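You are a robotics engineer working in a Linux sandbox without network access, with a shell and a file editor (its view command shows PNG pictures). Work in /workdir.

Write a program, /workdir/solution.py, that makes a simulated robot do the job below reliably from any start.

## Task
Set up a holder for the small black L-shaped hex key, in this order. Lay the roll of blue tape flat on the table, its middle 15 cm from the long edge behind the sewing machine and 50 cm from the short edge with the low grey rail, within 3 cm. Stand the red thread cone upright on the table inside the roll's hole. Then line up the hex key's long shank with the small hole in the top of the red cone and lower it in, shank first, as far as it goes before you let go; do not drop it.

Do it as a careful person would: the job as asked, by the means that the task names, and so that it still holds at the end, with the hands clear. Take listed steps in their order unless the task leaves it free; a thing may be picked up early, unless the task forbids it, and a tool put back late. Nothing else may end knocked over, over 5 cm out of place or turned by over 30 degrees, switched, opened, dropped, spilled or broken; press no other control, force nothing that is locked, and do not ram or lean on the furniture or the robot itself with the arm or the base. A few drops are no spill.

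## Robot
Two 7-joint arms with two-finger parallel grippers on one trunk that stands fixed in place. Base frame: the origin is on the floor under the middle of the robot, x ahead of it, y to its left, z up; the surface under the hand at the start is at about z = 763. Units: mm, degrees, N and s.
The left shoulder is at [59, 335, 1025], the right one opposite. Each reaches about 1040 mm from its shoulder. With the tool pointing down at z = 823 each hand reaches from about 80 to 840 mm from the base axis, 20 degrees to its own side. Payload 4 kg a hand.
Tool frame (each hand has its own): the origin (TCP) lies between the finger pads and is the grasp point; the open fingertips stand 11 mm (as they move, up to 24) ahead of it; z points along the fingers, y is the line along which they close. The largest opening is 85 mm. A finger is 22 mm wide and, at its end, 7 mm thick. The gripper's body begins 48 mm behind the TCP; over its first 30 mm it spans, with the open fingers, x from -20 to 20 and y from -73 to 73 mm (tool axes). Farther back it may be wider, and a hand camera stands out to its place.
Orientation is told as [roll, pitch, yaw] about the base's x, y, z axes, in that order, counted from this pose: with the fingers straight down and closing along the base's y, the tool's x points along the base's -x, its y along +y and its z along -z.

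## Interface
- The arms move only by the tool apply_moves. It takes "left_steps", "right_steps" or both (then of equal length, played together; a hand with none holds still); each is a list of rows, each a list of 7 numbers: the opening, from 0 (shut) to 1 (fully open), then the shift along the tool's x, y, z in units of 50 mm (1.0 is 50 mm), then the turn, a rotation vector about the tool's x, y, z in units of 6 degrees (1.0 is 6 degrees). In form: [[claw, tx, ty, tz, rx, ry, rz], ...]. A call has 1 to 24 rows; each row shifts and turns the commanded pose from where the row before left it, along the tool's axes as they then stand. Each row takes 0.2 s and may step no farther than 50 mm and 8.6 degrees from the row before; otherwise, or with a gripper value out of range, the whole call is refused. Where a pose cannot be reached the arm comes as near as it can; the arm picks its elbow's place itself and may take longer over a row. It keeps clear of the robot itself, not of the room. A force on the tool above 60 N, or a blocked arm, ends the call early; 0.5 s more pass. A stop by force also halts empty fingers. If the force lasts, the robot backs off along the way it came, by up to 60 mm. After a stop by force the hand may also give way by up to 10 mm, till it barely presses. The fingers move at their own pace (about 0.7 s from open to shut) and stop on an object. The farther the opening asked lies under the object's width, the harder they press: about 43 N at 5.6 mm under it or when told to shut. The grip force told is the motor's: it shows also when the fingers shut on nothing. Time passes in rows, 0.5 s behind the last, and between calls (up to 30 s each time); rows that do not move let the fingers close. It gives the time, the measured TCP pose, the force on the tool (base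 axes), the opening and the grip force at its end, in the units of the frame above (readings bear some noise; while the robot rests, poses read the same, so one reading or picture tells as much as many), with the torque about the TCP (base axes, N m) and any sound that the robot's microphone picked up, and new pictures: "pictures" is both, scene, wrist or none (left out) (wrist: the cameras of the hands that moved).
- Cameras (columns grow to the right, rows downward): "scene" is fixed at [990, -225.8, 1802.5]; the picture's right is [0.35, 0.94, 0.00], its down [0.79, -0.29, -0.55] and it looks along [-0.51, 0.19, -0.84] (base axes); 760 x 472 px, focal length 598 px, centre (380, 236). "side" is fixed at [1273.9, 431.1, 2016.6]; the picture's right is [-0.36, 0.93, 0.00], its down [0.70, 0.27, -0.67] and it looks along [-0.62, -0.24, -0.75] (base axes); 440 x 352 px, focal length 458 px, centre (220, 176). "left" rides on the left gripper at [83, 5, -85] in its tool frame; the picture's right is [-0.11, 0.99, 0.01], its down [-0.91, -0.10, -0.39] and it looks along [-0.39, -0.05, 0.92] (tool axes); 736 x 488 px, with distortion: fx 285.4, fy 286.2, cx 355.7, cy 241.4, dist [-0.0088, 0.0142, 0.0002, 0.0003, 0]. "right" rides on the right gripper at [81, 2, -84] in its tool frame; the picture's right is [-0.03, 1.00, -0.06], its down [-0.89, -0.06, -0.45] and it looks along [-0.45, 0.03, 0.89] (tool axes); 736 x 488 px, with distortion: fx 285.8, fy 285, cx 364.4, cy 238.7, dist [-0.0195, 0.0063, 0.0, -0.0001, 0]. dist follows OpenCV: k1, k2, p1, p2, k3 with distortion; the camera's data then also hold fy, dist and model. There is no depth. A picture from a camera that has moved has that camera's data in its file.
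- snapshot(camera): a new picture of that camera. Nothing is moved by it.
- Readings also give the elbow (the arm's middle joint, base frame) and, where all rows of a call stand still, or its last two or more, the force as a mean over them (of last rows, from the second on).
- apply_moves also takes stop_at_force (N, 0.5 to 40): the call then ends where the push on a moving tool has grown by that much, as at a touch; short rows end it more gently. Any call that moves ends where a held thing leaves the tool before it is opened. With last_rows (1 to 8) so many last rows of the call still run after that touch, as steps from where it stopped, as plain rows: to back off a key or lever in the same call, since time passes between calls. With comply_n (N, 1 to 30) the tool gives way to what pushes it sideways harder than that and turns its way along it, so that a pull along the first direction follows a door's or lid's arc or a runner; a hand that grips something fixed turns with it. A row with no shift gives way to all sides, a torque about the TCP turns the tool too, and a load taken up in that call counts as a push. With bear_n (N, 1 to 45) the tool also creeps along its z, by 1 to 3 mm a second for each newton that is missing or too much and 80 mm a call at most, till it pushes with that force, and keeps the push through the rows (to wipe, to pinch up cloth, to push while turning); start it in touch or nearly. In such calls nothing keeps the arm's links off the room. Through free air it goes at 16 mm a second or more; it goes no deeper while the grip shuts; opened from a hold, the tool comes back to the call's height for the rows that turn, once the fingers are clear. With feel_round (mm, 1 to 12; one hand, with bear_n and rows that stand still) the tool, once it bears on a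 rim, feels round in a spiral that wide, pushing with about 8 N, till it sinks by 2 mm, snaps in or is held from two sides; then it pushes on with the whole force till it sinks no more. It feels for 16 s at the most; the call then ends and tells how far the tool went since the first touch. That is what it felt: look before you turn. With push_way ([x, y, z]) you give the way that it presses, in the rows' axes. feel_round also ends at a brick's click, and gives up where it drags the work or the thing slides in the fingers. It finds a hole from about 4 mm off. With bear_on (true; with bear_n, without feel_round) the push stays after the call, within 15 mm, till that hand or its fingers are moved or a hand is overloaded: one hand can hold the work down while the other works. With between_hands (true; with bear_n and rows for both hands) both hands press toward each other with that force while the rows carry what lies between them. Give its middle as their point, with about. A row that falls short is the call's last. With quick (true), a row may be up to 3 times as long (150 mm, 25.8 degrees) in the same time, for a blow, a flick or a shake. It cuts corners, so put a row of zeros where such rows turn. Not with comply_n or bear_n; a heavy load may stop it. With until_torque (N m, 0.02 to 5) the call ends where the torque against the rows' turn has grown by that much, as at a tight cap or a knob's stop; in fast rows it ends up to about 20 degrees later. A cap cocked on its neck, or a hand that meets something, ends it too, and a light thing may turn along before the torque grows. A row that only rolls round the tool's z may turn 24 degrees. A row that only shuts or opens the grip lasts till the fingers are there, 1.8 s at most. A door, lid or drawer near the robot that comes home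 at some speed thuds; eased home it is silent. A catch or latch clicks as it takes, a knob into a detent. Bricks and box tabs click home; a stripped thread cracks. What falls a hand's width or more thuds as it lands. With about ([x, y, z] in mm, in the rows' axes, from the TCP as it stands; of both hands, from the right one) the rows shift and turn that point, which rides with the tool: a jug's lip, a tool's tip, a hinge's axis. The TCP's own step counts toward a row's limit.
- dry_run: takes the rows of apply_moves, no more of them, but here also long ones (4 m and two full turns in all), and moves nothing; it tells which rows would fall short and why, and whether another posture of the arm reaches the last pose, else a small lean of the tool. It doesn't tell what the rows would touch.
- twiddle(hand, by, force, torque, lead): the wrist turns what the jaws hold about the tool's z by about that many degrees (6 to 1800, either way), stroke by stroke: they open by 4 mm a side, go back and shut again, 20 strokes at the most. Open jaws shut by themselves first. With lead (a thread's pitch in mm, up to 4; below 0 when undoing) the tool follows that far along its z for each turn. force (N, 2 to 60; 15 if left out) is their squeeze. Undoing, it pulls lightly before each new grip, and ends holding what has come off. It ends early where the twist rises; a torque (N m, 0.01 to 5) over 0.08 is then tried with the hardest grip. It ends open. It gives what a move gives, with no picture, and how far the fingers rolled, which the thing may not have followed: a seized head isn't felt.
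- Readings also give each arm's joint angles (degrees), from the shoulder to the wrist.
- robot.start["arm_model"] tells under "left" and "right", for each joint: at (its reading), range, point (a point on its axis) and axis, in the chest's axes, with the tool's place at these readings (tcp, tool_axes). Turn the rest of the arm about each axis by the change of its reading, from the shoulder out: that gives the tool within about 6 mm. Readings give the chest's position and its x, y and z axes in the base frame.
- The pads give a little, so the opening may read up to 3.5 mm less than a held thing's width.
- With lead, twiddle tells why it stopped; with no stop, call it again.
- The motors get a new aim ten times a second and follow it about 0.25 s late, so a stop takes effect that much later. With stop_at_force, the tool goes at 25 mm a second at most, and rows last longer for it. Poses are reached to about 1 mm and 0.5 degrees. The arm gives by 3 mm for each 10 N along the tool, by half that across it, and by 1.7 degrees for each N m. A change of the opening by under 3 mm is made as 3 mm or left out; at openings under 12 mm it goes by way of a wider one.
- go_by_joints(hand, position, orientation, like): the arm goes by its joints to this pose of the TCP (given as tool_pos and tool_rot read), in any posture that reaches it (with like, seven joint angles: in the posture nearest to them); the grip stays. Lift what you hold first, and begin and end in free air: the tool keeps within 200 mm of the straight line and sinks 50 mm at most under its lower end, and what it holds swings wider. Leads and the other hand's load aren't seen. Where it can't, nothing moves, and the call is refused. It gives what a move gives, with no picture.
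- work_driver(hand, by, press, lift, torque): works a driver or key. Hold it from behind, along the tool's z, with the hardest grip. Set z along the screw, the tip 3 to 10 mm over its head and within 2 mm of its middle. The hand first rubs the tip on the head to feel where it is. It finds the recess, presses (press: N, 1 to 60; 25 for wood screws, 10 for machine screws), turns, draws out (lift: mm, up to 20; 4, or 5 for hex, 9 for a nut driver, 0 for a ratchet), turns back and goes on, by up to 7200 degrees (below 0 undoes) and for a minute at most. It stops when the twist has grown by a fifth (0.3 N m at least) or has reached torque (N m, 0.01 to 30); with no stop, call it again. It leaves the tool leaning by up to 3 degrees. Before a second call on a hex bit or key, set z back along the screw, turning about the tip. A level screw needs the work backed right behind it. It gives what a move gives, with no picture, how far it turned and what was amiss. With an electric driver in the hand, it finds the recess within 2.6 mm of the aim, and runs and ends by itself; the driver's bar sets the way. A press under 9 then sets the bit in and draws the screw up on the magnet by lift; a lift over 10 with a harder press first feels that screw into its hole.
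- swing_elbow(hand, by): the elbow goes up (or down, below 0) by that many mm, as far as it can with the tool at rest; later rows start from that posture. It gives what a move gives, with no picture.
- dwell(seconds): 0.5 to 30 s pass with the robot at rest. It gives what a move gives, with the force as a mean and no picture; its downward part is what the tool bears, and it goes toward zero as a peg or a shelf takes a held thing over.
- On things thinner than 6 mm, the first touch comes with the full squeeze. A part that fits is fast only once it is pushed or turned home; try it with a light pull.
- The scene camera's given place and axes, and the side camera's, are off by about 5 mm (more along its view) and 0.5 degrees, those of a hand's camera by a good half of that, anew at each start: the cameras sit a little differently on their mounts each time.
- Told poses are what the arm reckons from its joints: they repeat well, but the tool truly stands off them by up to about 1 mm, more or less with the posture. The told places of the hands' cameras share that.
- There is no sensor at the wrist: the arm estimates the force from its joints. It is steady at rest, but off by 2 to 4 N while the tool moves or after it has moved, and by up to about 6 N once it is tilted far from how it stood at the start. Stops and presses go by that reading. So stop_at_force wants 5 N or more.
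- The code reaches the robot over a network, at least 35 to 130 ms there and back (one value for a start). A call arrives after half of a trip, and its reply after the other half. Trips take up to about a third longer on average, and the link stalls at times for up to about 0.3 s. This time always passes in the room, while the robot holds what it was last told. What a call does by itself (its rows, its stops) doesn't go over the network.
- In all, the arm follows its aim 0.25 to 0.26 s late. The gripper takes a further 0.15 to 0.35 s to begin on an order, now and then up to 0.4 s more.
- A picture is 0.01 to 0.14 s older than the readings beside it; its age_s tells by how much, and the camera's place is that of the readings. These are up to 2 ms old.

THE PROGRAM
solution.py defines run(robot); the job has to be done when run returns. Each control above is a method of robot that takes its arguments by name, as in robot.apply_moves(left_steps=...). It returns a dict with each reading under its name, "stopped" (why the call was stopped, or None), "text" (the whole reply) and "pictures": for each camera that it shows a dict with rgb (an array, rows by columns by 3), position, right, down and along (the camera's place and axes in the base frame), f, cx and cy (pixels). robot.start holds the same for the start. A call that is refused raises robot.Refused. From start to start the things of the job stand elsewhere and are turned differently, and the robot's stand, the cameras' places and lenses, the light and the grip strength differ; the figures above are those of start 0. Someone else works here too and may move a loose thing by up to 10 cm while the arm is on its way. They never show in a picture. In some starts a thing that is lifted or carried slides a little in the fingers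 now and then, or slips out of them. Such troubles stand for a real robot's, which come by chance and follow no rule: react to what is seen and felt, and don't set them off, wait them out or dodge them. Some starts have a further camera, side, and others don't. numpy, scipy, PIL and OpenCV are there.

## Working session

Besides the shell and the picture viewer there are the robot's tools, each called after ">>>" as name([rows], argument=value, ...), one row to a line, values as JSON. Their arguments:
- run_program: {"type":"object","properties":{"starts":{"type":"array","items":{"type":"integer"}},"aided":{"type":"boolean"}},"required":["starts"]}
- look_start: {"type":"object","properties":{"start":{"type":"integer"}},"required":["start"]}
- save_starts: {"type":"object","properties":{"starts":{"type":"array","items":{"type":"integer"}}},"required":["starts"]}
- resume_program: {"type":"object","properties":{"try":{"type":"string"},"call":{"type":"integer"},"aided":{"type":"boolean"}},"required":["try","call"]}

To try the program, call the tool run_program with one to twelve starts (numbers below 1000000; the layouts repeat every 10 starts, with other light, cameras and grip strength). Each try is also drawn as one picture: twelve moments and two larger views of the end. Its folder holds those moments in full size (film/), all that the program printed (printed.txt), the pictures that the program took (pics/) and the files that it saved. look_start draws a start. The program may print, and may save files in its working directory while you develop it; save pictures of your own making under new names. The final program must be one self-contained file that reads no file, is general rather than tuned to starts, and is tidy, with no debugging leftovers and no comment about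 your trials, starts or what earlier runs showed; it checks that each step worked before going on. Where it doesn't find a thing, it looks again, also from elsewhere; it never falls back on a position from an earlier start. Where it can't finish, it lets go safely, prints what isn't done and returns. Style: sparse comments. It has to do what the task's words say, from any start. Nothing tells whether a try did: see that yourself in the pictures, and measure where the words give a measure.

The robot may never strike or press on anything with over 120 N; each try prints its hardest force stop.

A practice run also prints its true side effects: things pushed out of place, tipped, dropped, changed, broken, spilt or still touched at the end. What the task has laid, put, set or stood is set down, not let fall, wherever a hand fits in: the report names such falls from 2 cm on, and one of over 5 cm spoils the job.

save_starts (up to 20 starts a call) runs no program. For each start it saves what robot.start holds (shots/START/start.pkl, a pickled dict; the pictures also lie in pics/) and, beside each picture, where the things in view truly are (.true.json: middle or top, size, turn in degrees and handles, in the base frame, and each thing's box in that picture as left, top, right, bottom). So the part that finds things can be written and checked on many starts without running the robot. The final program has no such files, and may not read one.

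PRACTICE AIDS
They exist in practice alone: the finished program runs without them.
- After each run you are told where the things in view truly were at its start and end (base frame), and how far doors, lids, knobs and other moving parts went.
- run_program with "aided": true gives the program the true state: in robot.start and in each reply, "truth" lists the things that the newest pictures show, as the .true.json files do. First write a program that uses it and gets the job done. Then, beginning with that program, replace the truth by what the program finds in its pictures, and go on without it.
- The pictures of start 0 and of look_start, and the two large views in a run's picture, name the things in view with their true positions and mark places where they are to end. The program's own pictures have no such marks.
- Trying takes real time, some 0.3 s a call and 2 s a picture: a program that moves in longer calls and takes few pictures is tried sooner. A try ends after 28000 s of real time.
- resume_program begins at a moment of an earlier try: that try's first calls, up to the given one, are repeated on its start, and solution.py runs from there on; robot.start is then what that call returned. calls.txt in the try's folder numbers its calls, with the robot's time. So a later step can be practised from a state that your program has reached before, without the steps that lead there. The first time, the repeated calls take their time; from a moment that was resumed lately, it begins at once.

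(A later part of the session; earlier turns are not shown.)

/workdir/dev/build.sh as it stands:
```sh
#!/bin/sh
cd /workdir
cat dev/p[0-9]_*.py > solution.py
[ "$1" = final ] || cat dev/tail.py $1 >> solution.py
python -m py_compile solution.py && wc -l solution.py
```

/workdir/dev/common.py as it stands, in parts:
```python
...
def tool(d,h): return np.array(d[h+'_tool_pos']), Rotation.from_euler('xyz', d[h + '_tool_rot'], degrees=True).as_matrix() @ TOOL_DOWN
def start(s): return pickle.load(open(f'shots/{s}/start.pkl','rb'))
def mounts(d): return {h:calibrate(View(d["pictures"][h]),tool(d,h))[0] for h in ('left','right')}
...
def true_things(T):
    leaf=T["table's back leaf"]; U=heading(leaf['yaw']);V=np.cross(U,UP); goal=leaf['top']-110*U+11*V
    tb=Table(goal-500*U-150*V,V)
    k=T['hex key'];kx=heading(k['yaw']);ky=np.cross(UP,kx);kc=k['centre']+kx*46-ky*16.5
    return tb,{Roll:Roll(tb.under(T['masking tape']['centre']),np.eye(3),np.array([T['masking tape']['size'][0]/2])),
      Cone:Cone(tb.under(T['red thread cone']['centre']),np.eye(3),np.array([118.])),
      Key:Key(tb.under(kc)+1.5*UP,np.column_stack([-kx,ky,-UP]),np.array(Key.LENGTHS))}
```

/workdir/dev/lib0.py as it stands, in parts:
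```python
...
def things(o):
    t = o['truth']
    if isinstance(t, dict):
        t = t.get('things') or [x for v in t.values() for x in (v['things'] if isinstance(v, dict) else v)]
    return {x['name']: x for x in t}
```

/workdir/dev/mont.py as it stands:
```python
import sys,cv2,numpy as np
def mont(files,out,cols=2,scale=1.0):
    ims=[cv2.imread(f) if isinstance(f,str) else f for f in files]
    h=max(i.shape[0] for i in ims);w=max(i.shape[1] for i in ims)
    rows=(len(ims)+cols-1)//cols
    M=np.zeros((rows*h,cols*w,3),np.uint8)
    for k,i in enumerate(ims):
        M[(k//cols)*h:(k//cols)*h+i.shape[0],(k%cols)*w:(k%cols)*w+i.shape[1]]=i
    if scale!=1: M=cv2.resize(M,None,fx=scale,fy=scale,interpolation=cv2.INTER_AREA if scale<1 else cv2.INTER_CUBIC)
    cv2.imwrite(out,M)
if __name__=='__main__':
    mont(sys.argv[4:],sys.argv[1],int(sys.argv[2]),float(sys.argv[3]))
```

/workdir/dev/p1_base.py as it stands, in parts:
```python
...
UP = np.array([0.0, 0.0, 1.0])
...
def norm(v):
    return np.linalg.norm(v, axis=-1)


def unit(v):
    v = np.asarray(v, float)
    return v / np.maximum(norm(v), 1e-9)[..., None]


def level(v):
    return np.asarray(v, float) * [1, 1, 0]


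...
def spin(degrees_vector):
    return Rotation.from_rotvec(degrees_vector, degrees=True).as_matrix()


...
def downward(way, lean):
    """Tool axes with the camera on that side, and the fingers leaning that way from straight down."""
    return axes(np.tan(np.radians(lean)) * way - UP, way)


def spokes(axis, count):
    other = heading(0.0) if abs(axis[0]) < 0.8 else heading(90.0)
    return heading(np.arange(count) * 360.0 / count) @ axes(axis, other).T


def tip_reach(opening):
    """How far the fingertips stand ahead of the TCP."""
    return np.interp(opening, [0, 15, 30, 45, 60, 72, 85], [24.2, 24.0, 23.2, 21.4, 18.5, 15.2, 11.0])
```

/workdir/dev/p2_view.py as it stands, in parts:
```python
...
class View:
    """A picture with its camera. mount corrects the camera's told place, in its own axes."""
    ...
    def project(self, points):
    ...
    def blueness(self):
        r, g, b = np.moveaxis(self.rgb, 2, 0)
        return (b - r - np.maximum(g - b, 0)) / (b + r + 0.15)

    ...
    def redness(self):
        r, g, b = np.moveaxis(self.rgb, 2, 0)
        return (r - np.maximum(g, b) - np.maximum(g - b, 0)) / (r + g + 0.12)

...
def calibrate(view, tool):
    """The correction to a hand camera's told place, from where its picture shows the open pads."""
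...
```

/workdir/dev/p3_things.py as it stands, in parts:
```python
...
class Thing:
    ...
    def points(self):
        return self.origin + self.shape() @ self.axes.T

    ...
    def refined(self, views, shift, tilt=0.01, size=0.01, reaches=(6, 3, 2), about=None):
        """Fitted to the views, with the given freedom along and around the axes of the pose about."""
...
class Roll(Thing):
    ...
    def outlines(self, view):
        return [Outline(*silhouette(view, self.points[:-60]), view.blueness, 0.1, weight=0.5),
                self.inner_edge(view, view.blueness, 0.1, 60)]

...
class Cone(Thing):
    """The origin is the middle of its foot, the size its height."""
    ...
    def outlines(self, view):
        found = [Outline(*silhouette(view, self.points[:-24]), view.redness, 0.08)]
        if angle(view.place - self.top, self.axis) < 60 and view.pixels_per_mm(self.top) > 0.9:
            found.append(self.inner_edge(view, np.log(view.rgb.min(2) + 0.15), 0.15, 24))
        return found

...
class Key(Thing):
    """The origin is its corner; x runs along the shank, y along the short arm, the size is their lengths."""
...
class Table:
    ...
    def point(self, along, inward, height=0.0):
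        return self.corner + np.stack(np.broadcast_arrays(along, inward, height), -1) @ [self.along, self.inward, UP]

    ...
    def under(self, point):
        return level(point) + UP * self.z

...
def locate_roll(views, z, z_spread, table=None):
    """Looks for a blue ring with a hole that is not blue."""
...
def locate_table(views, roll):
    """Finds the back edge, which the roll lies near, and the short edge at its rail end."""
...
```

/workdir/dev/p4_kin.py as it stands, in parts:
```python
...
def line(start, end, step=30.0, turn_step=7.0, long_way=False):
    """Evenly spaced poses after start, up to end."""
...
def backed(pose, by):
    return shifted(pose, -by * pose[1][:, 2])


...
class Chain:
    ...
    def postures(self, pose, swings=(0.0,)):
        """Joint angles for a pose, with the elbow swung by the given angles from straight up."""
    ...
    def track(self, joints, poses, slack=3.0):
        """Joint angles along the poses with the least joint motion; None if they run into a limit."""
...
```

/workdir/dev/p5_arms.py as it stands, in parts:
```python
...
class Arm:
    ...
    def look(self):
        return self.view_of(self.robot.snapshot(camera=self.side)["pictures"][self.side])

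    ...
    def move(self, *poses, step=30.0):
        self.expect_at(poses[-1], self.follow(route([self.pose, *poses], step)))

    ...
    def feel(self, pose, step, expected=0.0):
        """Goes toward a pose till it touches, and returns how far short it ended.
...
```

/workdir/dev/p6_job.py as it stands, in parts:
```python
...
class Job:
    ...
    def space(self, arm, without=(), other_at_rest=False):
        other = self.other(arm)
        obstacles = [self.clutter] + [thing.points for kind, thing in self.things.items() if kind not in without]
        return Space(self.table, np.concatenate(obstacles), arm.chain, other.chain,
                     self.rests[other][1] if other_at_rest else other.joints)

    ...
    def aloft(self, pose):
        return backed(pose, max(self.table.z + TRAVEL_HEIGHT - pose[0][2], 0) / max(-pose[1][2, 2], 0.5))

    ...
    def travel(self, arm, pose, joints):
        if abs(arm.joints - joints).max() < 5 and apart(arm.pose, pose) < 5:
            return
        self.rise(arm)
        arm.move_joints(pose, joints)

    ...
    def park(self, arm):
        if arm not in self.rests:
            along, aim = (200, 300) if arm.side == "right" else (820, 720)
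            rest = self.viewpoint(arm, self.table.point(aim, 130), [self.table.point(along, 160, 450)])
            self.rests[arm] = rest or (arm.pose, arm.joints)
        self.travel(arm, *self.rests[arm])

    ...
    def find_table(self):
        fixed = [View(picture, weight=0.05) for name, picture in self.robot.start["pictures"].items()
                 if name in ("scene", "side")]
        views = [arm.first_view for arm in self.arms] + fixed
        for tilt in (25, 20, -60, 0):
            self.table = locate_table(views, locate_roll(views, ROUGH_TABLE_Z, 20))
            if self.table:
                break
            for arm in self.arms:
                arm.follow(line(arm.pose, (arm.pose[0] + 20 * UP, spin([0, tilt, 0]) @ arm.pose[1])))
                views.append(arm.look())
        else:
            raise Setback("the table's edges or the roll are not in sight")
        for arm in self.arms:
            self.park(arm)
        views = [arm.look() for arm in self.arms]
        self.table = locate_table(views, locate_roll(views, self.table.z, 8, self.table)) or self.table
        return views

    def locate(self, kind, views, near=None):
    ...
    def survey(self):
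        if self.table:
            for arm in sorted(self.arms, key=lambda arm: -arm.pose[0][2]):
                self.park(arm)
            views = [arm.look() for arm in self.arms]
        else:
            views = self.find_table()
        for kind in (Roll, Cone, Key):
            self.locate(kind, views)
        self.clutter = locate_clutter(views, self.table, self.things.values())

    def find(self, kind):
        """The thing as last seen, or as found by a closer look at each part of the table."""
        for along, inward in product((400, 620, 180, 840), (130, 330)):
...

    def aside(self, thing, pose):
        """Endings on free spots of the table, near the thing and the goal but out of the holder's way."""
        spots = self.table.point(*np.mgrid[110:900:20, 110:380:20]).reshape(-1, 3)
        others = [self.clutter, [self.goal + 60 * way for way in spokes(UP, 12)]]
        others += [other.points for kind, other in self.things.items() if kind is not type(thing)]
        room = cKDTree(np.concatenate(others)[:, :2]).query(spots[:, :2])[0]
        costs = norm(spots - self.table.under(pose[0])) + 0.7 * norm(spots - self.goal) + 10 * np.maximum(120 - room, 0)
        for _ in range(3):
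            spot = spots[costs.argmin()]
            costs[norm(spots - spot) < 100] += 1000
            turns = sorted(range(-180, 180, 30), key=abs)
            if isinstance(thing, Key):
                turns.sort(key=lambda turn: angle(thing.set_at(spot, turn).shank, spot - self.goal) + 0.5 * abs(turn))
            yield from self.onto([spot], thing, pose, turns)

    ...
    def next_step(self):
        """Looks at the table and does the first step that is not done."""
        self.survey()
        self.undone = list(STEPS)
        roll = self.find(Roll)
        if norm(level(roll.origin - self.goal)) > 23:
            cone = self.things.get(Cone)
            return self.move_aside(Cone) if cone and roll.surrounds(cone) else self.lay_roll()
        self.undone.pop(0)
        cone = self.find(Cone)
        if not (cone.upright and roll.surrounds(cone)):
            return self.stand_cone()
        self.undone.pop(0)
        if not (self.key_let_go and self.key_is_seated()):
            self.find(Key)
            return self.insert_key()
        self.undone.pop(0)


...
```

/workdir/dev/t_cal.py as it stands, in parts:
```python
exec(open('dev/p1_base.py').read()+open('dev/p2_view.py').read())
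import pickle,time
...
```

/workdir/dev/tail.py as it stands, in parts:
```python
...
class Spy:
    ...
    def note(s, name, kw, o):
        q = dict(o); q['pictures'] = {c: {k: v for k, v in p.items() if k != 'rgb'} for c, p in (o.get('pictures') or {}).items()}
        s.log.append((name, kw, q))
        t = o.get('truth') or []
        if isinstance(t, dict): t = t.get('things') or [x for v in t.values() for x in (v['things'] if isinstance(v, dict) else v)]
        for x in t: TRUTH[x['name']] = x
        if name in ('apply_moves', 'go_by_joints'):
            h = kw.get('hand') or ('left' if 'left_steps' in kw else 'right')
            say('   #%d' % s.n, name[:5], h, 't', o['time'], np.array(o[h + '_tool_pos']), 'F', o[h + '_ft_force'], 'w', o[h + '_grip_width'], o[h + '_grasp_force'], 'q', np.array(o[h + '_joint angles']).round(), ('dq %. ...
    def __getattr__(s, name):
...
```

```bash
cd /workdir && cat >> dev/common.py <<'E'
class Run:
    def __init__(s,path):
        s.path=path if path.startswith('runs') else glob.glob('runs/'+path)[0]
        s.log=pickle.load(open(s.path+'/log.pkl','rb'))
        s.M={h:calibrate(View(s.pic(0,h)),tool(s.log[0][2],h))[0] for h in ('left','right')}
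        s.snaps=[(i,e[1]['camera']) for i,e in enumerate(s.log) if e[0]=='snapshot']
    def pic(s,i,c=None):
        c=c or s.log[i][1]['camera']
        if i==0: f=f'{s.path}/pics/000_{c}.png'
        else:
            fs=sorted((f for f in glob.glob(s.path+'/pics/*.png') if '/000_' not in f),key=lambda f:int(f.split('/')[-1].split('_')[0]))
            f=fs[[k for k,_ in s.snaps].index(i)]; assert c in f
        return dict(s.log[i][2]['pictures'][c],rgb=cv2.imread(f)[...,::-1].copy())
    def view(s,i): return View(s.pic(i),s.M[s.log[i][1]['camera']])
    def state(s,i):
        while s.log[i][0]=='snapshot' or isinstance(s.log[i][2],str): i-=1
        return s.log[i][2]
    def pose(s,i,h=None): return tool(s.state(i),h or s.log[i][1]['camera'])
    def truth(s,i):
        T={}
        for e in s.log[:i+1]:
            if not isinstance(e[2],str):
                for x in e[2].get('truth') or []: T[x['name']]=x
        return T
def overlay(pic,view,things,scale=3,box=None):
    px=np.concatenate([view.project(t.points) for t in things])
    lo,hi=box or (np.maximum(px.min(0)-30,0).astype(int),np.minimum(px.max(0)+30,view.size).astype(int))
    im=cv2.resize(np.ascontiguousarray(pic[lo[1]:hi[1],lo[0]:hi[0],::-1]),None,fx=scale,fy=scale,interpolation=cv2.INTER_CUBIC)
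    for t,col in zip(things,[(0,255,0),(0,255,255),(255,255,0),(255,0,255)]):
        for o in t.outlines(view):
            for q in view.project(t.points[o.index]): cv2.circle(im,tuple(np.int32((q-lo+0.5)*scale)),1,col,-1)
    return im
def gray(a,lo,hi): return np.repeat(np.uint8(np.clip((a-lo)/(hi-lo),0,1)*255)[...,None],3,2)
E
ls runs/005_start6/pics | wc -l; python - <<'E'
exec(open('dev/common.py').read())
r=Run('005_start6'); print(len(r.snaps))
ims=[]
for i in (12,34,39):
    v=r.view(i);T=r.truth(i);tb,th=true_things(T)
    th[Cone]=Cone(np.array(T['red thread cone']['centre'])-59*UP,np.eye(3),np.array([118.]))
    ts=[th[Roll]] if i==12 else [th[Cone]] if i==34 else [th[Roll],th[Cone]]
    ims.append(overlay(r.pic(i)['rgb'],v,ts,2.5))
ims.append(overlay(gray(v.redness,-0.6,0.6),v,ts,2.5))
mont(ims,'dev/m1.png',2)
E
```

```text
442
217
```

View /workdir/dev/m1.png

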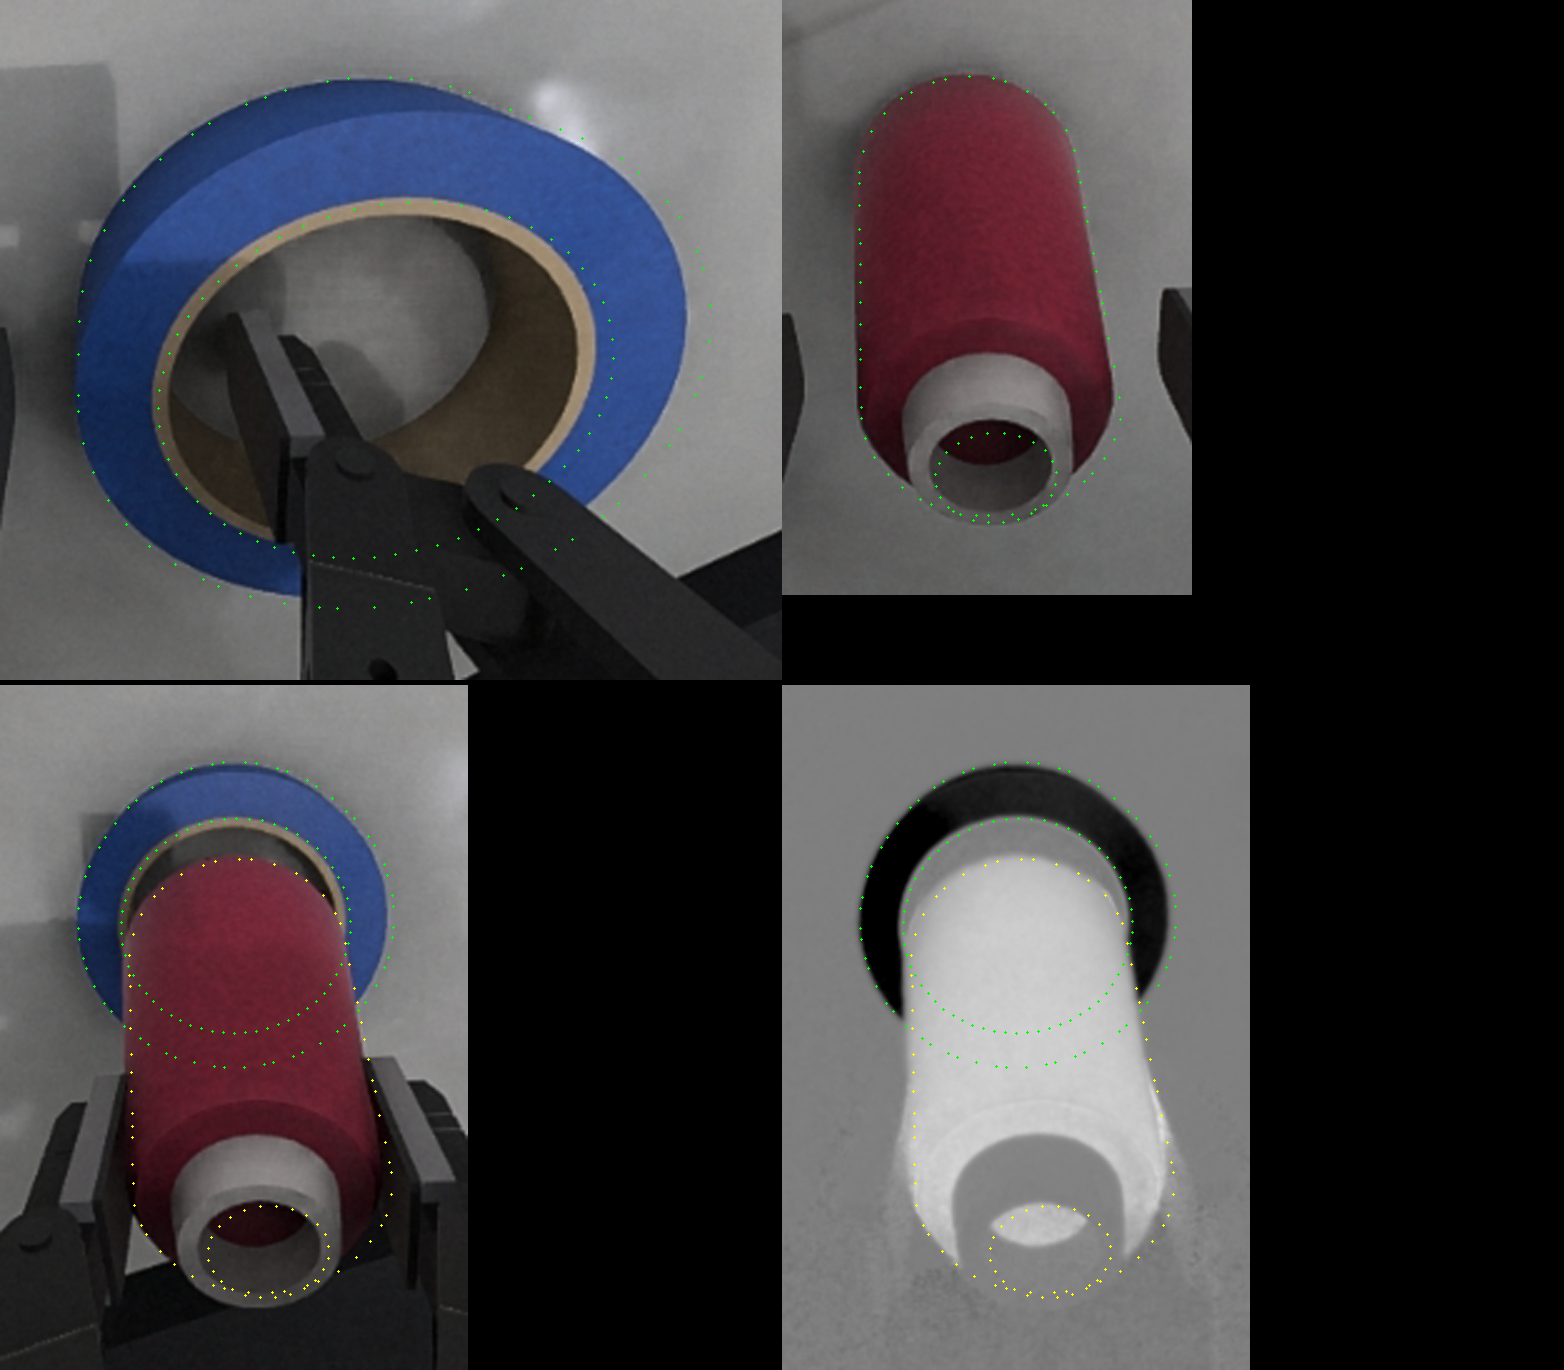

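```bash
cd /workdir && cat > dev/t_cam.py <<'E'
exec(open('dev/common.py').read())
M=np.array([[m for m in mounts(start(s)).values()] for s in range(40)])
print(M.mean(0),M.std(0))
# told camera place in the tool frame
P=[]
for s in range(40):
    d=start(s)
    P.append([np.append((np.array(d['pictures'][h]['position'])-tool(d,h)[0])@tool(d,h)[1],(View(d['pictures'][h],M[s][k]).place-tool(d,h)[0])@tool(d,h)[1]) for k,h in enumerate(('left','right'))])
P=np.array(P);print(P.mean(0),P.std(0))
E
python dev/t_cam.py; cat dev/t_bias.py | head -30
```

```text
[[-0.5  -0.04 -0.5 ]
 [ 0.01 -0.59  1.07]] [[1.76 1.47 3.25]
 [1.69 1.86 4.08]]
[[ 79.18  -0.12 -82.25  79.46  -0.62 -82.67]
 [ 79.17   0.03 -82.42  79.22   0.06 -81.2 ]] [[3.17 3.69 2.08 3.98 3.81 3.85]
 [2.87 3.69 2.22 4.32 4.55 4.5 ]]
exec(open('dev/common.py').read())
rows={'cal':[],'raw':[],'scene':[]}
for s in range(40):
    d=start(s);M=mounts(d);T=truth(s)
    t=T['masking tape'];z=T["table's back leaf"]['top'][2]
    for h in ['left','right','scene']:
      for mode in (['cal','raw'] if h in M else ['scene']):
        v=View(d['pictures'][h],M[h] if mode=='cal' else np.zeros(3))
        r0=Roll(np.array([*t['centre'][:2],z]),np.eye(3),np.array([t['size'][0]/2]))
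        c0=Cone(np.array([*T['red thread cone']['centre'][:2],z]),np.eye(3),np.array([118.]))
        for o in (r0,c0):
            r,sh=o.refined([v],(9,9,.01),size=3,reaches=(15,8,4,3))
            if sh[0]>.9:
                p0=v.project(o.points.mean(0));e=v.project(r.points.mean(0))-p0
                rows[mode].append([*(p0-v.centre),*e,r.size[0]/o.size[0]-1,o is r0,M[h][2] if h in M else 0,v.dist[0]])
for k,r in rows.items():
    r=np.array(r);print(k,len(r))
    for a in (0,1):
        A=np.c_[np.ones(len(r)),r[:,a]/100,r[:,a]/100*r[:,6]/4,r[:,a]/100*r[:,7]/.02];c=np.linalg.lstsq(A,r[:,2+a],rcond=None)[0];print('  ',c,(r[:,2+a]-A@c).std())
    q=r[r[:,5]>0];print('   size',np.polyfit(q[:,6]/4+1e-9*np.arange(len(q)),q[:,4]*100,1),q[:,4].mean()*100,q[:,4].std()*100)
```

```bash
cd /workdir && cat > dev/t_cam2.py <<'E'
exec(open('dev/common.py').read())
from scipy.optimize import least_squares
import copy
def camfit(r,h,upto=100,shape=False):
    obs=[]
    for i,c in r.snaps:
        if c!=h or i>upto or r.state(i)[h+'_grasp_force']>5: continue
        v=r.view(i);tb,th=true_things(r.truth(i))
        for o in (th[Roll],th[Cone]):
            f,sh=o.refined([v],(5,5,5),1,size=2,reaches=(6,4,3))
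            if sh[0]<0.7: continue
            for ol in f.outlines(v):
                px=v.project(f.points[ol.index]); gap,ok=ol.find(v,ol.image,px,ol.normals,3.,ol.least); ok&=abs(gap)<1.5
                obs.append((v,o,ol.index[ok],(px+gap[:,None]*ol.normals)[ok],ol.normals[ok],i))
    def res(x,each=False):
        out=[]
        for v,o,idx,px,n,i in obs:
            w=copy.copy(v); w.place=v.place+x[:3]@v.axes; w.axes=spin(x[3:6]).T@v.axes; w.focal=v.focal*(1+x[6]/100)
            p=o.points[idx]
            if isinstance(o,Roll): p=o.origin+(p-o.origin)*(1+x[8]/100)
            out.append(((w.project(p)-px)*n).sum(1)+x[7])
        return out if each else np.concatenate(out+[x[8:9]])
    s=least_squares(res,np.zeros(9),loss='soft_l1')
    print(r.path,h,len(obs),'mount',r.M[h],'extra',s.x[:3],'rot',s.x[3:6],'focal%% %.2f edge %.2f rollsize%% %.2f rms %.2f'%(*s.x[6:9],np.sqrt((s.fun**2).mean())))
for p in sys.argv[1:]:
    r=Run(p)
    for h in ('left','right'): camfit(r,h)
E
python dev/t_cam2.py 005_start6
```

```text
runs/005_start6 left 46 mount [-1.49  0.62 -5.01] extra [ 0.42  1.5  -1.69] rot [0.34 0.21 0.21] focal% -0.33 edge -0.01 rollsize% -0.36 rms 0.65
runs/005_start6 right 16 mount [-2.46 -0.64  3.39] extra [ 0.09  3.   -1.92] rot [ 0.29 -0.24  0.36] focal% 0.95 edge -0.18 rollsize% -0.34 rms 0.28
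```

```bash
cd /workdir && python - <<'E'
s=open('dev/p2_view.py').read()
s=s.replace("return (b - r - np.maximum(g - b, 0)) / (b + r + 0.15)","return np.maximum((b - r - np.maximum(g - b, 0)) / (b + r + 0.15), 0)")
s=s.replace("return (r - np.maximum(g, b) - np.maximum(g - b, 0)) / (r + g + 0.12)","return np.maximum((r - np.maximum(g, b) - np.maximum(g - b, 0)) / (r + g + 0.12), 0.06)")
open('dev/p2_view.py','w').write(s)
s=open('dev/p6_job.py').read()
s=s.replace('''        for arm in self.arms:
            self.park(arm)
        views = [arm.look() for arm in self.arms]
        self.table = locate_table(views, locate_roll(views, self.table.z, 8, self.table)) or self.table
        return views
''','''        views = self.survey()
        self.touch_table()
        self.table = locate_table(views, self.locate(Roll, views)) or self.table

    def touch_table(self):
        """Takes the table's height from a light touch on a free spot."""
        for spot, arm in product(self.free_spots(self.table.point(300, 150)), self.arms):
            pose = backed((spot, downward(unit(level(spot - arm.chain.shoulder)), 0)), tip_reach(Key.OPENING))
            for joints in arm.chain.postures(self.aloft(pose)):
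                if self.space(arm).track(joints, line(self.aloft(pose), pose)) is not None:
                    self.travel(arm, self.aloft(pose), joints)
                    arm.opening = Key.OPENING
                    arm.move(backed(pose, 25))
                    if arm.feel(backed(pose, -20), 2.5):
                        self.table.corner[2] += arm.pose[0][2] - pose[0][2]
                    return
''')
s=s.replace('''        if self.table:
            for arm in sorted(self.arms, key=lambda arm: -arm.pose[0][2]):
                self.park(arm)
            views = [arm.look() for arm in self.arms]
        else:
            views = self.find_table()
''','''        for arm in sorted(self.arms, key=lambda arm: -arm.pose[0][2]):
            self.park(arm)
        views = [arm.look() for arm in self.arms]
''').replace('''self.things.values())

    def find(''','''self.things.values())
        return views

    def find(''')
i=s.index("    def aside(self"); j=s.index("            turns = sorted(range(-180, 180, 30)")
s=s[:i]+'''    def free_spots(self, near, without=None):
        """A few spots of the table with room around them, near a point and the goal but out of the holder's way."""
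        spots = self.table.point(*np.mgrid[110:900:20, 110:380:20]).reshape(-1, 3)
        others = [self.clutter, self.goal + 60 * spokes(UP, 12)]
        others += [thing.points for kind, thing in self.things.items() if kind is not without]
        room = cKDTree(np.concatenate(others)[:, :2]).query(spots[:, :2])[0]
        costs = norm(spots - self.table.under(near)) + 0.7 * norm(spots - self.goal) + 10 * np.maximum(120 - room, 0)
        for _ in range(3):
            spot = spots[costs.argmin()]
            costs[norm(spots - spot) < 100] = np.inf
            yield spot

    def aside(self, thing, pose):
        for spot in self.free_spots(pose[0], type(thing)):
'''+s[j:]
s=s.replace('''        self.survey()
        self.undone''','''        if not self.table:
            self.find_table()
        self.survey()
        self.undone''')
open('dev/p6_job.py','w').write(s)
E
echo "MOST_ROUNDS = 7" > dev/few.py; dev/build.sh dev/few.py
```

```text
1541 solution.py
```

>>> run_program(starts=[6,0,1], aided=true)

```text
start 6: the program ran to its end; ended at 169 s after 106 calls; force stops 0; side effects: none; picture: runs/006_start6/film.png
truly, at the start (base frame, mm): masking tape middle [338.0, 21.0, 766.0], turned -111.0 degrees; table's back leaf top [360.0, 65.0, 755.0], turned 88.0 degrees; red thread cone middle [452.0, 156.0, 814.0], turned -100.0 degrees; hex key middle [461.0, -204.0, 756.0], turned -125.0 degrees; brown patch middle [636.0, -217.0, 856.0], its own corners [[699.0, -279.0, 856.0], [685.0, -144.0, 856.0], [573.0, -155.0, 856.0], [587.0, -290.0, 856.0]], 100% lying open; brown patch middle [638.0, -218.0, 854.0], its own corners [[699.0, -278.0, 854.0], [693.0, -149.0, 854.0], [580.0, -151.0, 854.0], [582.0, -286.0, 854.0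]], 100% lying open; brown patch middle [639.0, -218.0, 855.0], its own corners [[693.0, -288.0, 855.0], [702.0, -158.0, 855.0], [585.0, -148.0, 855.0], [581.0, -284.0, 855.0]], 100% lying open; tied bundle of patches middle [634.0, -218.0, 836.0], turned 89.0 degrees; tied bundle of patches middle [637.0, -216.0, 804.0], turned 91.0 degrees; blue thread cone middle [394.0, 324.0, 814.0], turned 128.0 degrees; tied bundle of patches middle [635.0, -214.0, 772.0], turned 91.0 degrees; foot pressure knob middle [819.0, 9.0, 1026.0], turned to 0.0 degrees (shut -180.0, open 180.0); foot lifter lever middle [761.0, 20.0, 870.0], turned to 80.0 degrees (shut 0.0, open 80.0); gold bobbin middle [838.0, 207.0, 1019.0], turned 88.0 degrees; winder latch middle [837.0, 231.0, 1016.0], turned to 0.0 degrees (shut 0.0, open 22.0)
truly, at the end (base frame, mm): masking tape middle [363.0, -38.0, 766.0], turned -112.0 degrees; table's back leaf top [360.0, 65.0, 755.0], turned 88.0 degrees; red thread cone middle [362.0, -37.0, 814.0], turned -100.0 degrees; hex key middle [336.0, -40.0, 829.0], turned 1.0 degrees; blue thread cone middle [394.0, 324.0, 814.0], turned 128.0 degrees; brown patch middle [636.0, -217.0, 856.0], its own corners [[699.0, -279.0, 856.0], [685.0, -144.0, 856.0], [573.0, -155.0, 856.0], [587.0, -290.0, 856.0]], 100% lying open; brown patch middle [638.0, -218.0, 854.0], its own corners [[699.0, -278.0, 854.0], [693.0, -149.0, 854.0], [580.0, -151.0, 854.0], [582.0, -286.0, 854.0]], 100% lying open; brown patch middle [639.0, -218.0, 855.0], its own corners [[693.0, -288.0, 855.0], [702.0, -158.0, 855.0], [585.0, -148.0, 855.0], [581.0, -284.0, 855.0]], 100% lying open; tied bundle of patches middle [634.0, -218.0, 836.0], turned 89.0 degrees; brown thread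 cone middle [584.0, 488.0, 841.0], turned 88.0 degrees; brown patch middle [612.0, -408.0, 772.0], its own corners [[633.0, -494.0, 772.0], [693.0, -372.0, 772.0], [591.0, -322.0, 772.0], [532.0, -444.0, 772.0]], 100% lying open; brown patch middle [613.0, -410.0, 770.0], its own corners [[638.0, -494.0, 770.0], [692.0, -370.0, 770.0], [581.0, -329.0, 770.0], [535.0, -450.0, 770.0]], 100% lying open; tied bundle of patches middle [637.0, -216.0, 804.0], turned 91.0 degrees; tied bundle of patches middle [616.0, -409.0, 762.0], turned 61.0 degrees
truly, parts that move: foot pressure knob turns from -180 (shut) to 180 (open) degrees: 0 at the start, 0 to 0 on the way, 0 at the end; foot lifter lever turns from 0 (shut) to 80 (open) degrees: 80 at the start, 80 to 80 on the way, 80 at the end; winder latch turns from 0 (shut) to 22 (open) degrees: 0 at the start, 0 to 0 on the way, 0 at the end; presser foot slides from 0 (shut) to 12 (open) mm: 12 at the start, 12 to 12 on the way, 12 at the end
The holder is set up, with the key in it.

start 0: the program ran to its end; ended at 161 s after 100 calls; force stops 0; side effects: none; picture: runs/006_start0/film.png
truly, at the start (base frame, mm): masking tape middle [488.0, 192.0, 775.0], turned 116.0 degrees; table's back leaf top [391.0, 80.0, 763.0], turned 95.0 degrees; red thread cone middle [327.0, 84.0, 822.0], turned 39.0 degrees; hex key middle [551.0, -67.0, 764.0], turned -113.0 degrees; blue thread cone middle [400.0, 334.0, 822.0], turned 102.0 degrees
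truly, at the end (base frame, mm): masking tape middle [407.0, -22.0, 775.0], turned 118.0 degrees; table's back leaf top [391.0, 80.0, 763.0], turned 95.0 degrees; red thread cone middle [406.0, -21.0, 822.0], turned 38.0 degrees; hex key middle [384.0, -23.0, 837.0], turned 2.0 degrees; blue thread cone middle [400.0, 334.0, 822.0], turned 102.0 degrees; brown patch middle [697.0, -169.0, 865.0], its own corners [[767.0, -223.0, 865.0], [738.0, -90.0, 865.0], [628.0, -114.0, 865.0], [657.0, -247.0, 865.0]], 100% lying open; brown patch middle [699.0, -169.0, 862.0], its own corners [[767.0, -222.0, 862.0], [746.0, -95.0, 862.0], [635.0, -109.0, 862.0], [652.0, -243.0, 862.0]], 100% lying open; brown patch middle [700.0, -169.0, 864.0], its own corners [[762.0, -232.0, 864.0], [757.0, -103.0, 864.0], [639.0, -106.0, 864.0], [650.0, -241.0, 864.0]], 100% lying open; brown thread cone middle [566.0, 526.0, 849.0], turned 95.0 degrees; tied bundle of patches middle [696.0, -170.0, 847.0], turned 96.0 degrees; tied bundle of patches middle [698.0, -167.0, 816.0], turned 98.0 degrees; brown patch middle [695.0, -361.0, 781.0], its own corners [[725.0, -444.0, 781.0], [771.0, -316.0, 781.0], [665.0, -278.0, 781.0], [619.0, -406.0, 781.0]], 100% lying open; brown patch middle [697.0, -363.0, 780.0], its own corners [[731.0, -444.0, 780.0], [770.0, -314.0, 780.0], [656.0, -286.0, 780.0], [623.0, -411.0, 780.0]], 100% lying open
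truly, parts that move: foot lifter lever turns from 0 (shut) to 80 (open) degrees: 80 at the start, 80 to 80 on the way, 80 at the end; foot pressure knob turns from -180 (shut) to 180 (open) degrees: 0 at the start, 0 to 0 on the way, 0 at the end; winder latch turns from 0 (shut) to 22 (open) degrees: 0 at the start, 0 to 0 on the way, 0 at the end; bobbin slide plate slides from 0 (shut) to 50 (open) mm: 0 at the start, 0 to 0 on the way, 0 at the end; presser foot slides from 0 (shut) to 12 (open) mm: 12 at the start, 12 to 12 on the way, 12 at the end
The holder is set up, with the key in it.

start 1: the program ran to its end; ended at 358 s after 212 calls; force stops 0; side effects: none; picture: runs/006_start1/film.png
truly, at the start (base frame, mm): masking tape middle [706.0, -33.0, 765.0], turned -5.0 degrees; table's back leaf top [739.0, 37.0, 752.0], turned 45.0 degrees; red thread cone middle [803.0, 217.0, 811.0], turned 128.0 degrees; hex key middle [413.0, -147.0, 753.0], turned 124.0 degrees
truly, at the end (base frame, mm): masking tape middle [665.0, -51.0, 765.0], turned -3.0 degrees; table's back leaf top [739.0, 37.0, 752.0], turned 45.0 degrees; red thread cone middle [664.0, -50.0, 811.0], turned 128.0 degrees; hex key middle [392.0, -242.0, 753.0], turned 120.0 degrees; blue thread cone middle [957.0, 207.0, 811.0], turned 86.0 degrees; brown patch middle [746.0, -358.0, 856.0], its own corners [[749.0, -446.0, 856.0], [832.0, -338.0, 856.0], [743.0, -269.0, 856.0], [660.0, -377.0, 856.0]], 100% lying open; brown patch middle [746.0, -359.0, 854.0], its own corners [[750.0, -445.0, 853.0], [834.0, -347.0, 854.0], [751.0, -271.0, 854.0], [659.0, -370.0, 854.0]], 100% lying open; brown patch middle [747.0, -360.0, 855.0], its own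 corners [[739.0, -448.0, 855.0], [834.0, -360.0, 855.0], [756.0, -272.0, 855.0], [660.0, -368.0, 855.0]], 100% lying open; tied bundle of patches middle [744.0, -357.0, 837.0], turned 46.0 degrees; brown patch middle [597.0, -480.0, 768.0], its own corners [[553.0, -556.0, 768.0], [680.0, -509.0, 768.0], [641.0, -403.0, 768.0], [513.0, -451.0, 768.0]], 100% lying open; tied bundle of patches middle [748.0, -357.0, 805.0], turned 48.0 degrees; brown patch middle [597.0, -482.0, 767.0], its own corners [[557.0, -560.0, 767.0], [681.0, -507.0, 767.0], [629.0, -401.0, 767.0], [512.0, -457.0, 767.0]], 100% lying open; tied bundle of patches middle [599.0, -483.0, 759.0], turned 17.0 degrees
truly, parts that move: foot lifter lever turns from 0 (shut) to 80 (open) degrees: 80 at the start, 80 to 80 on the way, 80 at the end
Setback: the hex key does not stay in place
Setback: the hex key does not stay in place
Setback: the hex key does not stay in place
Setback: the hex key does not stay in place
Setback: there is no way to carry the hex key
Not done: lowering the key into the cone
```

```bash
cd /workdir; grep -v "^   #" runs/006_start6/dev.txt | cut -c1-200 | sed 's/ at \[[^]]*\]//' | head -40;  sed -n '/insert_key/,$p' runs/006_start6/dev.txt | cut -c1-190 | sed 's/ at \[[^]]*\]//'
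```

```text
== survey
 locate 2 roll size [52.8] tilt 0.0  ERR [-0.4  2.  -2.5] true tilt 0 size 105.0
 locate 2 red cone size [118.] tilt 0.0  ERR [-0.5  2.9 -1.8] true tilt 0 size 68.0
 locate 2 hex key size [93.7 34.2] tilt 90.0  ERR [ 1.1  0.6 -1.2] true tilt 0 size 95.0
 feel short 21.9
 locate 2 roll size [52.3] tilt 0.0  ERR [-0.3  1.3 -0.9] true tilt 0 size 105.0
table [363.9 -37.2 753.4] [100.  -3.   0.]
goal ERR [-3.2  8.1 -1.6] [(array([-2.5, -0.6,  3.4]), np.float64(1.0)), (array([-1.5,  0.6, -5. ]), np.float64(1.0))]
== survey
 locate 2 roll size [52.8] tilt 0.0  ERR [-0.6  2.1 -2.2] true tilt 0 size 105.0
 locate 2 red cone size [118.] tilt 0.0  ERR [-0.7  3.1 -1.6] true tilt 0 size 68.0
 locate 2 hex key size [93.8 34.3] tilt 90.0  ERR [ 0.8  1.  -1.1] true tilt 0 size 95.0
== lay_roll
 locate 1 roll size [52.4] tilt 0.0  ERR [ 0.6  1.8 -0.9] true tilt 0 size 105.0
 locate 1 roll size [52.2] tilt 0.0  ERR [ 0.8  1.4 -1. ] true tilt 0 size 105.0
 feel short 0.0
 close_in True roll size [52.] tilt 0.0  ERR [ 1.1  0.7 -1. ] true tilt 0 size 105.0
 hold roll size [52.] tilt 0.5  ERR [ 0.8  0.5 -2.1] true tilt 0 size 105.0 shares ['0.75'] moved [-1.2 -2.5  0.3] [ 0.  -0.5 -0.1]
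== set_down
 hold roll size [52.] tilt 0.2  ERR [ 1.3  0.6 -1.4] true tilt 0 size 105.0 shares ['0.75'] moved [ 0.  -0.2 -0.2] [ 0.  -0.  -0.1]
 feel short 10.1
== survey
 locate 2 roll size [52.8] tilt 0.0  ERR [-0.2  1.9 -2.3] true tilt 0 size 105.0
 locate 2 red cone size [118.] tilt 0.0  ERR [-0.8  3.  -1.6] true tilt 0 size 68.0
 locate 2 hex key size [93.8 34.3] tilt 90.0  ERR [ 0.9  0.9 -1.1] true tilt 0 size 95.0
== stand_cone
 locate 1 red cone size [118.] tilt 0.0  ERR [ 0.2  1.4 -1.5] true tilt 0 size 68.0
 locate 1 red cone size [118.] tilt 0.0  ERR [ 0.9  0.6 -1.4] true tilt 0 size 68.0
 close_in False red cone size [118.] tilt 0.0  ERR [ 0.9  0.6 -1.4] true tilt 0 size 68.0
 locate 1 red cone size [118.] tilt 0.0  ERR [ 0.7  1.4 -1.5] true tilt 0 size 68.0
 locate 1 red cone size [118.] tilt 0.0  ERR [ 0.7  0.7 -1.5] true tilt 0 size 68.0
 feel short 0.0
 close_in True red cone size [118.1] tilt 0.0  ERR [ 1.2  0.5 -1.4] true tilt 0 size 68.0
 hold red cone size [118.1] tilt 1.0  ERR [ 2.3 -0.1  0.9] true tilt 0 size 68.0 shares ['0.82'] moved [ 0.2  0.  -1.9] [ 0.2 -0.9  0.1]
== set_down
 hold red cone size [118.1] tilt 0.2  ERR [ 2. -0. -0.] true tilt 1 size 68.0 shares ['0.81'] moved [-0.3 -0.1  0.8] [ 0.   0.2 -0. ]
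 roll_in roll size [52.6] tilt 0.0  ERR [ 0.1  1.1 -2.4] true tilt 0 size 105.0
 feel short 12.7
== survey
 locate 2 roll size [53.1] tilt 0.0  ERR [-0.4  1.  -1.4] true tilt 0 size 105.0
== insert_key
   #63 go_by right t 103.6 [ 447.3 -248.5  983.2] F [-1.3, -0.2, -0.3] w 20.4 0.0 q [ 10.  16.  -2. 100.   1.  64. 133.] dq 2 
   #64 apply right t 104.8 [ 446.5 -248.6  897. ] F [-0.2, -0.5, -1.6] w 20.4 0.0 q [ 10.  22.  -3. 109.   1.  49. 132.]  
 locate 1 hex key size [94.  34.8] tilt 90.0  ERR [ 0.5  0.5 -1.1] true tilt 0 size 95.0
   #66 apply right t 106.2 [ 447.1 -250.   826.9] F [0.9, -0.2, -1.3] w 20.4 0.1 q [ 11.  30.  -1. 114.   1.  37. 133.]  
 locate 1 hex key size [94.2 35.2] tilt 90.0  ERR [ 0.5  0.6 -1.1] true tilt 0 size 95.0
   #68 apply right t 107.2 [ 446.8 -249.1  825.1] F [0.0, -1.0, -1.8] w 20.4 0.2 q [ 11.  30.  -1. 114.   1.  35. 133.]  
   #69 apply right t 108.2 [ 447.  -248.3  792.4] F [-0.5, -0.6, -0.6] w 20.4 0.0 q [ 11.  34.  -1. 115.   1.  31. 132.]  
   #70 apply right t 111.4 [ 447.8 -248.2  779. ] F [0.3, -0.3, 0.6] w 20.4 0.1 q [ 11.  36.  -1. 116.   2.  28. 132.]  stopped in row 13 (right hand): the force on the tool changed by as mu
 feel short 9.9
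 close_in True hex key size [93.3 34.7] tilt 90.0  ERR [-0.7  0.5  0.9] true tilt 0 size 95.0
   #72 apply right t 113.6 [ 447.8 -248.5  779.1] F [0.0, -0.5, -0.8] w 2.2 75.8 q [ 11.  36.  -2. 116.   2.  28. 132.]  
   #73 apply right t 114.8 [ 447.  -248.8  797. ] F [-0.3, 0.4, -0.4] w 2.2 75.9 q [ 10.  34.  -2. 115.   2.  31. 132.]  
 hold hex key size [93.3 34.7] tilt 92.3  ERR [-1.1  0.6  0.6] true tilt 3 size 95.0 shares ['0.92'] moved [ 0.2  1.3 -0.9] [-2.3 -0.1 -0.3]
   #75 apply right t 120.4 [ 349.  -209.5  794.7] F [0.6, -1.0, -0.2] w 2.2 75.8 q [ 43.  30.  30. 132. -39.  27.  38.]  
   #76 apply right t 121.8 [ 335.6 -204.4  794.2] F [0.6, 0.2, 0.0] w 2.2 75.7 q [ 47.  30.  34. 134. -44.  26.  25.]  
   #77 apply right t 125.1 [ 336.5 -205.3  988.6] F [0.2, -0.7, -1.2] w 2.2 76.3 q [-24.  51.  12. 127. -56. 102.  93.]  
 hold hex key size [93.3 34.7] tilt 3.6  ERR [ 1.2 -8.   1. ] true tilt 88 size 95.0 shares ['0.61'] moved [ 0.8 -0.6 -7.3] [  3.5 -13.6   0.5]
 cone_in red cone size [119.7] tilt 0.2  ERR [-0.5  1.5 -0.5] true tilt 0 size 68.0
   #79 apply right t 128.1 [327.7 -50.3 990.8] F [0.3, -0.9, -1.2] w 2.2 75.6 q [ -4.  47.   3. 138. -82.  90.  96.]  
   #80 go_by left t 130.5 [ 386.8   97.8 1023.9] F [0.1, 3.0, 0.1] w 72.5 0.1 q [ -4.  16.  -0. 120. -60.  69.  76.] dq 1 
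== lower_key
 hold hex key size [93.3 34.7] tilt 5.6  ERR [ 0.5 -5.1  1.7] true tilt 84 size 95.0 shares ['0.75', '0.61'] moved [-1.1  0.6  7.5] [-5.6 -3.3 -0.2]
 cone_in red cone size [119.] tilt 0.2  ERR [-0.9 -2.1 -0.9] true tilt 0 size 68.0
   #83 apply right t 132.1 [331.1 -60.9 988.8] F [0.6, -1.8, -0.2] w 2.2 75.1 q [ -7.  53.   2. 137. -80.  94. 100.]  
 feel short 0.0
 hold hex key size [93.3 34.7] tilt 0.4  ERR [ 1.3 -5.5  1. ] true tilt 89 size 95.0 shares ['0.78', '0.72'] moved [-0.1 -0.2  0.3] [-0.3 -1.9  0.2]
 cone_in red cone size [118.6] tilt 0.2  ERR [-1.2 -2.2 -1.1] true tilt 0 size 68.0
   #86 apply right t 134.1 [329.4 -62.  975.3] F [0.6, -2.3, -1.0] w 2.2 75.6 q [ -7.  56.   2. 136. -79.  94. 103.]  
 feel short 0.0
 hold hex key size [93.3 34.7] tilt 0.3  ERR [ 0.8 -5.5  0.4] true tilt 89 size 95.0 shares ['0.72', '0.75'] moved [ 0.3  0.2 -0.2] [-0.2  0.2 -0. ]
   #89 apply right t 137.7 [328.4 -62.  939.1] F [-0.4, -2.1, -0.1] w 2.2 75.5 q [ -7.  64.   1. 134. -79.  93. 108.]  
 feel short 0.0
 hold hex key size [93.3 34.7] tilt 0.5  ERR [ 1.4 -6.6  0.4] true tilt 89 size 95.0 shares ['0.64', '0.75'] moved [-0.1  0.1  0.2] [-0.6 -4.2  0.3]
   #92 apply right t 140.8 [325.9 -63.2 884.4] F [-0.3, -1.0, -1.5] w 2.2 75.6 q [ -7.  74.   2. 130. -78.  93. 113.]  
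 feel short 0.0
   #93 apply right t 144.4 [325.7 -63.3 872.7] F [-0.8, 0.3, -0.9] w 2.2 75.4 q [ -8.  76.   1. 129. -78.  93. 114.]  stopped in row 15 (right hand): the force on the tool changed by as much
 feel short 7.9
== release_key
   #94 apply right t 145.8 [325.7 -63.3 872.9] F [-0.2, -1.1, -0.6] w 14.1 0.1 q [ -7.  75.   2. 129. -78.  92. 114.]  
   #95 apply right t 149.4 [ 313.9 -119.8  869.9] F [-1.2, -1.1, -1.0] w 14.1 0.0 q [-15.  76.   7. 128. -69.  93. 115.]  
== survey
   #96 go_by left t 151.8 [ 339.1  265.6 1092.4] F [0.3, 1.4, -1.5] w 72.5 0.0 q [-16. -14.   2. 117. -29.  71.  51.] dq 2 
   #97 apply right t 153.3 [ 313.7 -119.2  983.6] F [-0.7, -1.8, -1.2] w 14.1 0.0 q [-14.  56.   8. 137. -67.  97. 104.]  
   #98 go_by right t 157.2 [ 333.6 -339.8 1101. ] F [-0.9, 0.2, 0.2] w 14.1 0.1 q [-31. -16.   2. 116. -28.  73.  53.] dq 2 
 locate 2 roll size [53.] tilt 0.0  ERR [-0.2  1.3 -1.3] true tilt 0 size 105.0
 locate 2 red cone size [118.] tilt 0.0  ERR [-0.2 -1.3 -1.4] true tilt 0 size 68.0
 locate 2 hex key size [94.8 34.5] tilt 90.0  ERR [ -86.9 -249.   -74.1] true tilt 90 size 95.0
   #101 go_by right t 160.6 [ 341.6 -118.1 1005.2] F [-1.8, -0.5, -1.1] w 14.1 0.1 q [ 10.  -8.   0. 139. -62.  36.  77.] dq 1 
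   #103 go_by right t 163.4 [ 333.7 -340.1 1101.2] F [-1.9, 0.5, -0.7] w 14.1 0.0 q [-31. -16.   2. 116. -28.  73.  53.] dq 2 
   #104 go_by left t 166.2 [332.1  38.3 994.9] F [0.8, 1.2, -0.1] w 72.5 0.2 q [ 19.   0.  -6. 133. -64.  32.  73.] dq 7 
   #106 go_by left t 169.2 [ 338.9  266.4 1092.3] F [1.1, 0.5, 0.2] w 72.5 0.1 q [-16. -14.   2. 117. -29.  71.  51.] dq 2 
 seated True
cpu 6.480466001
```

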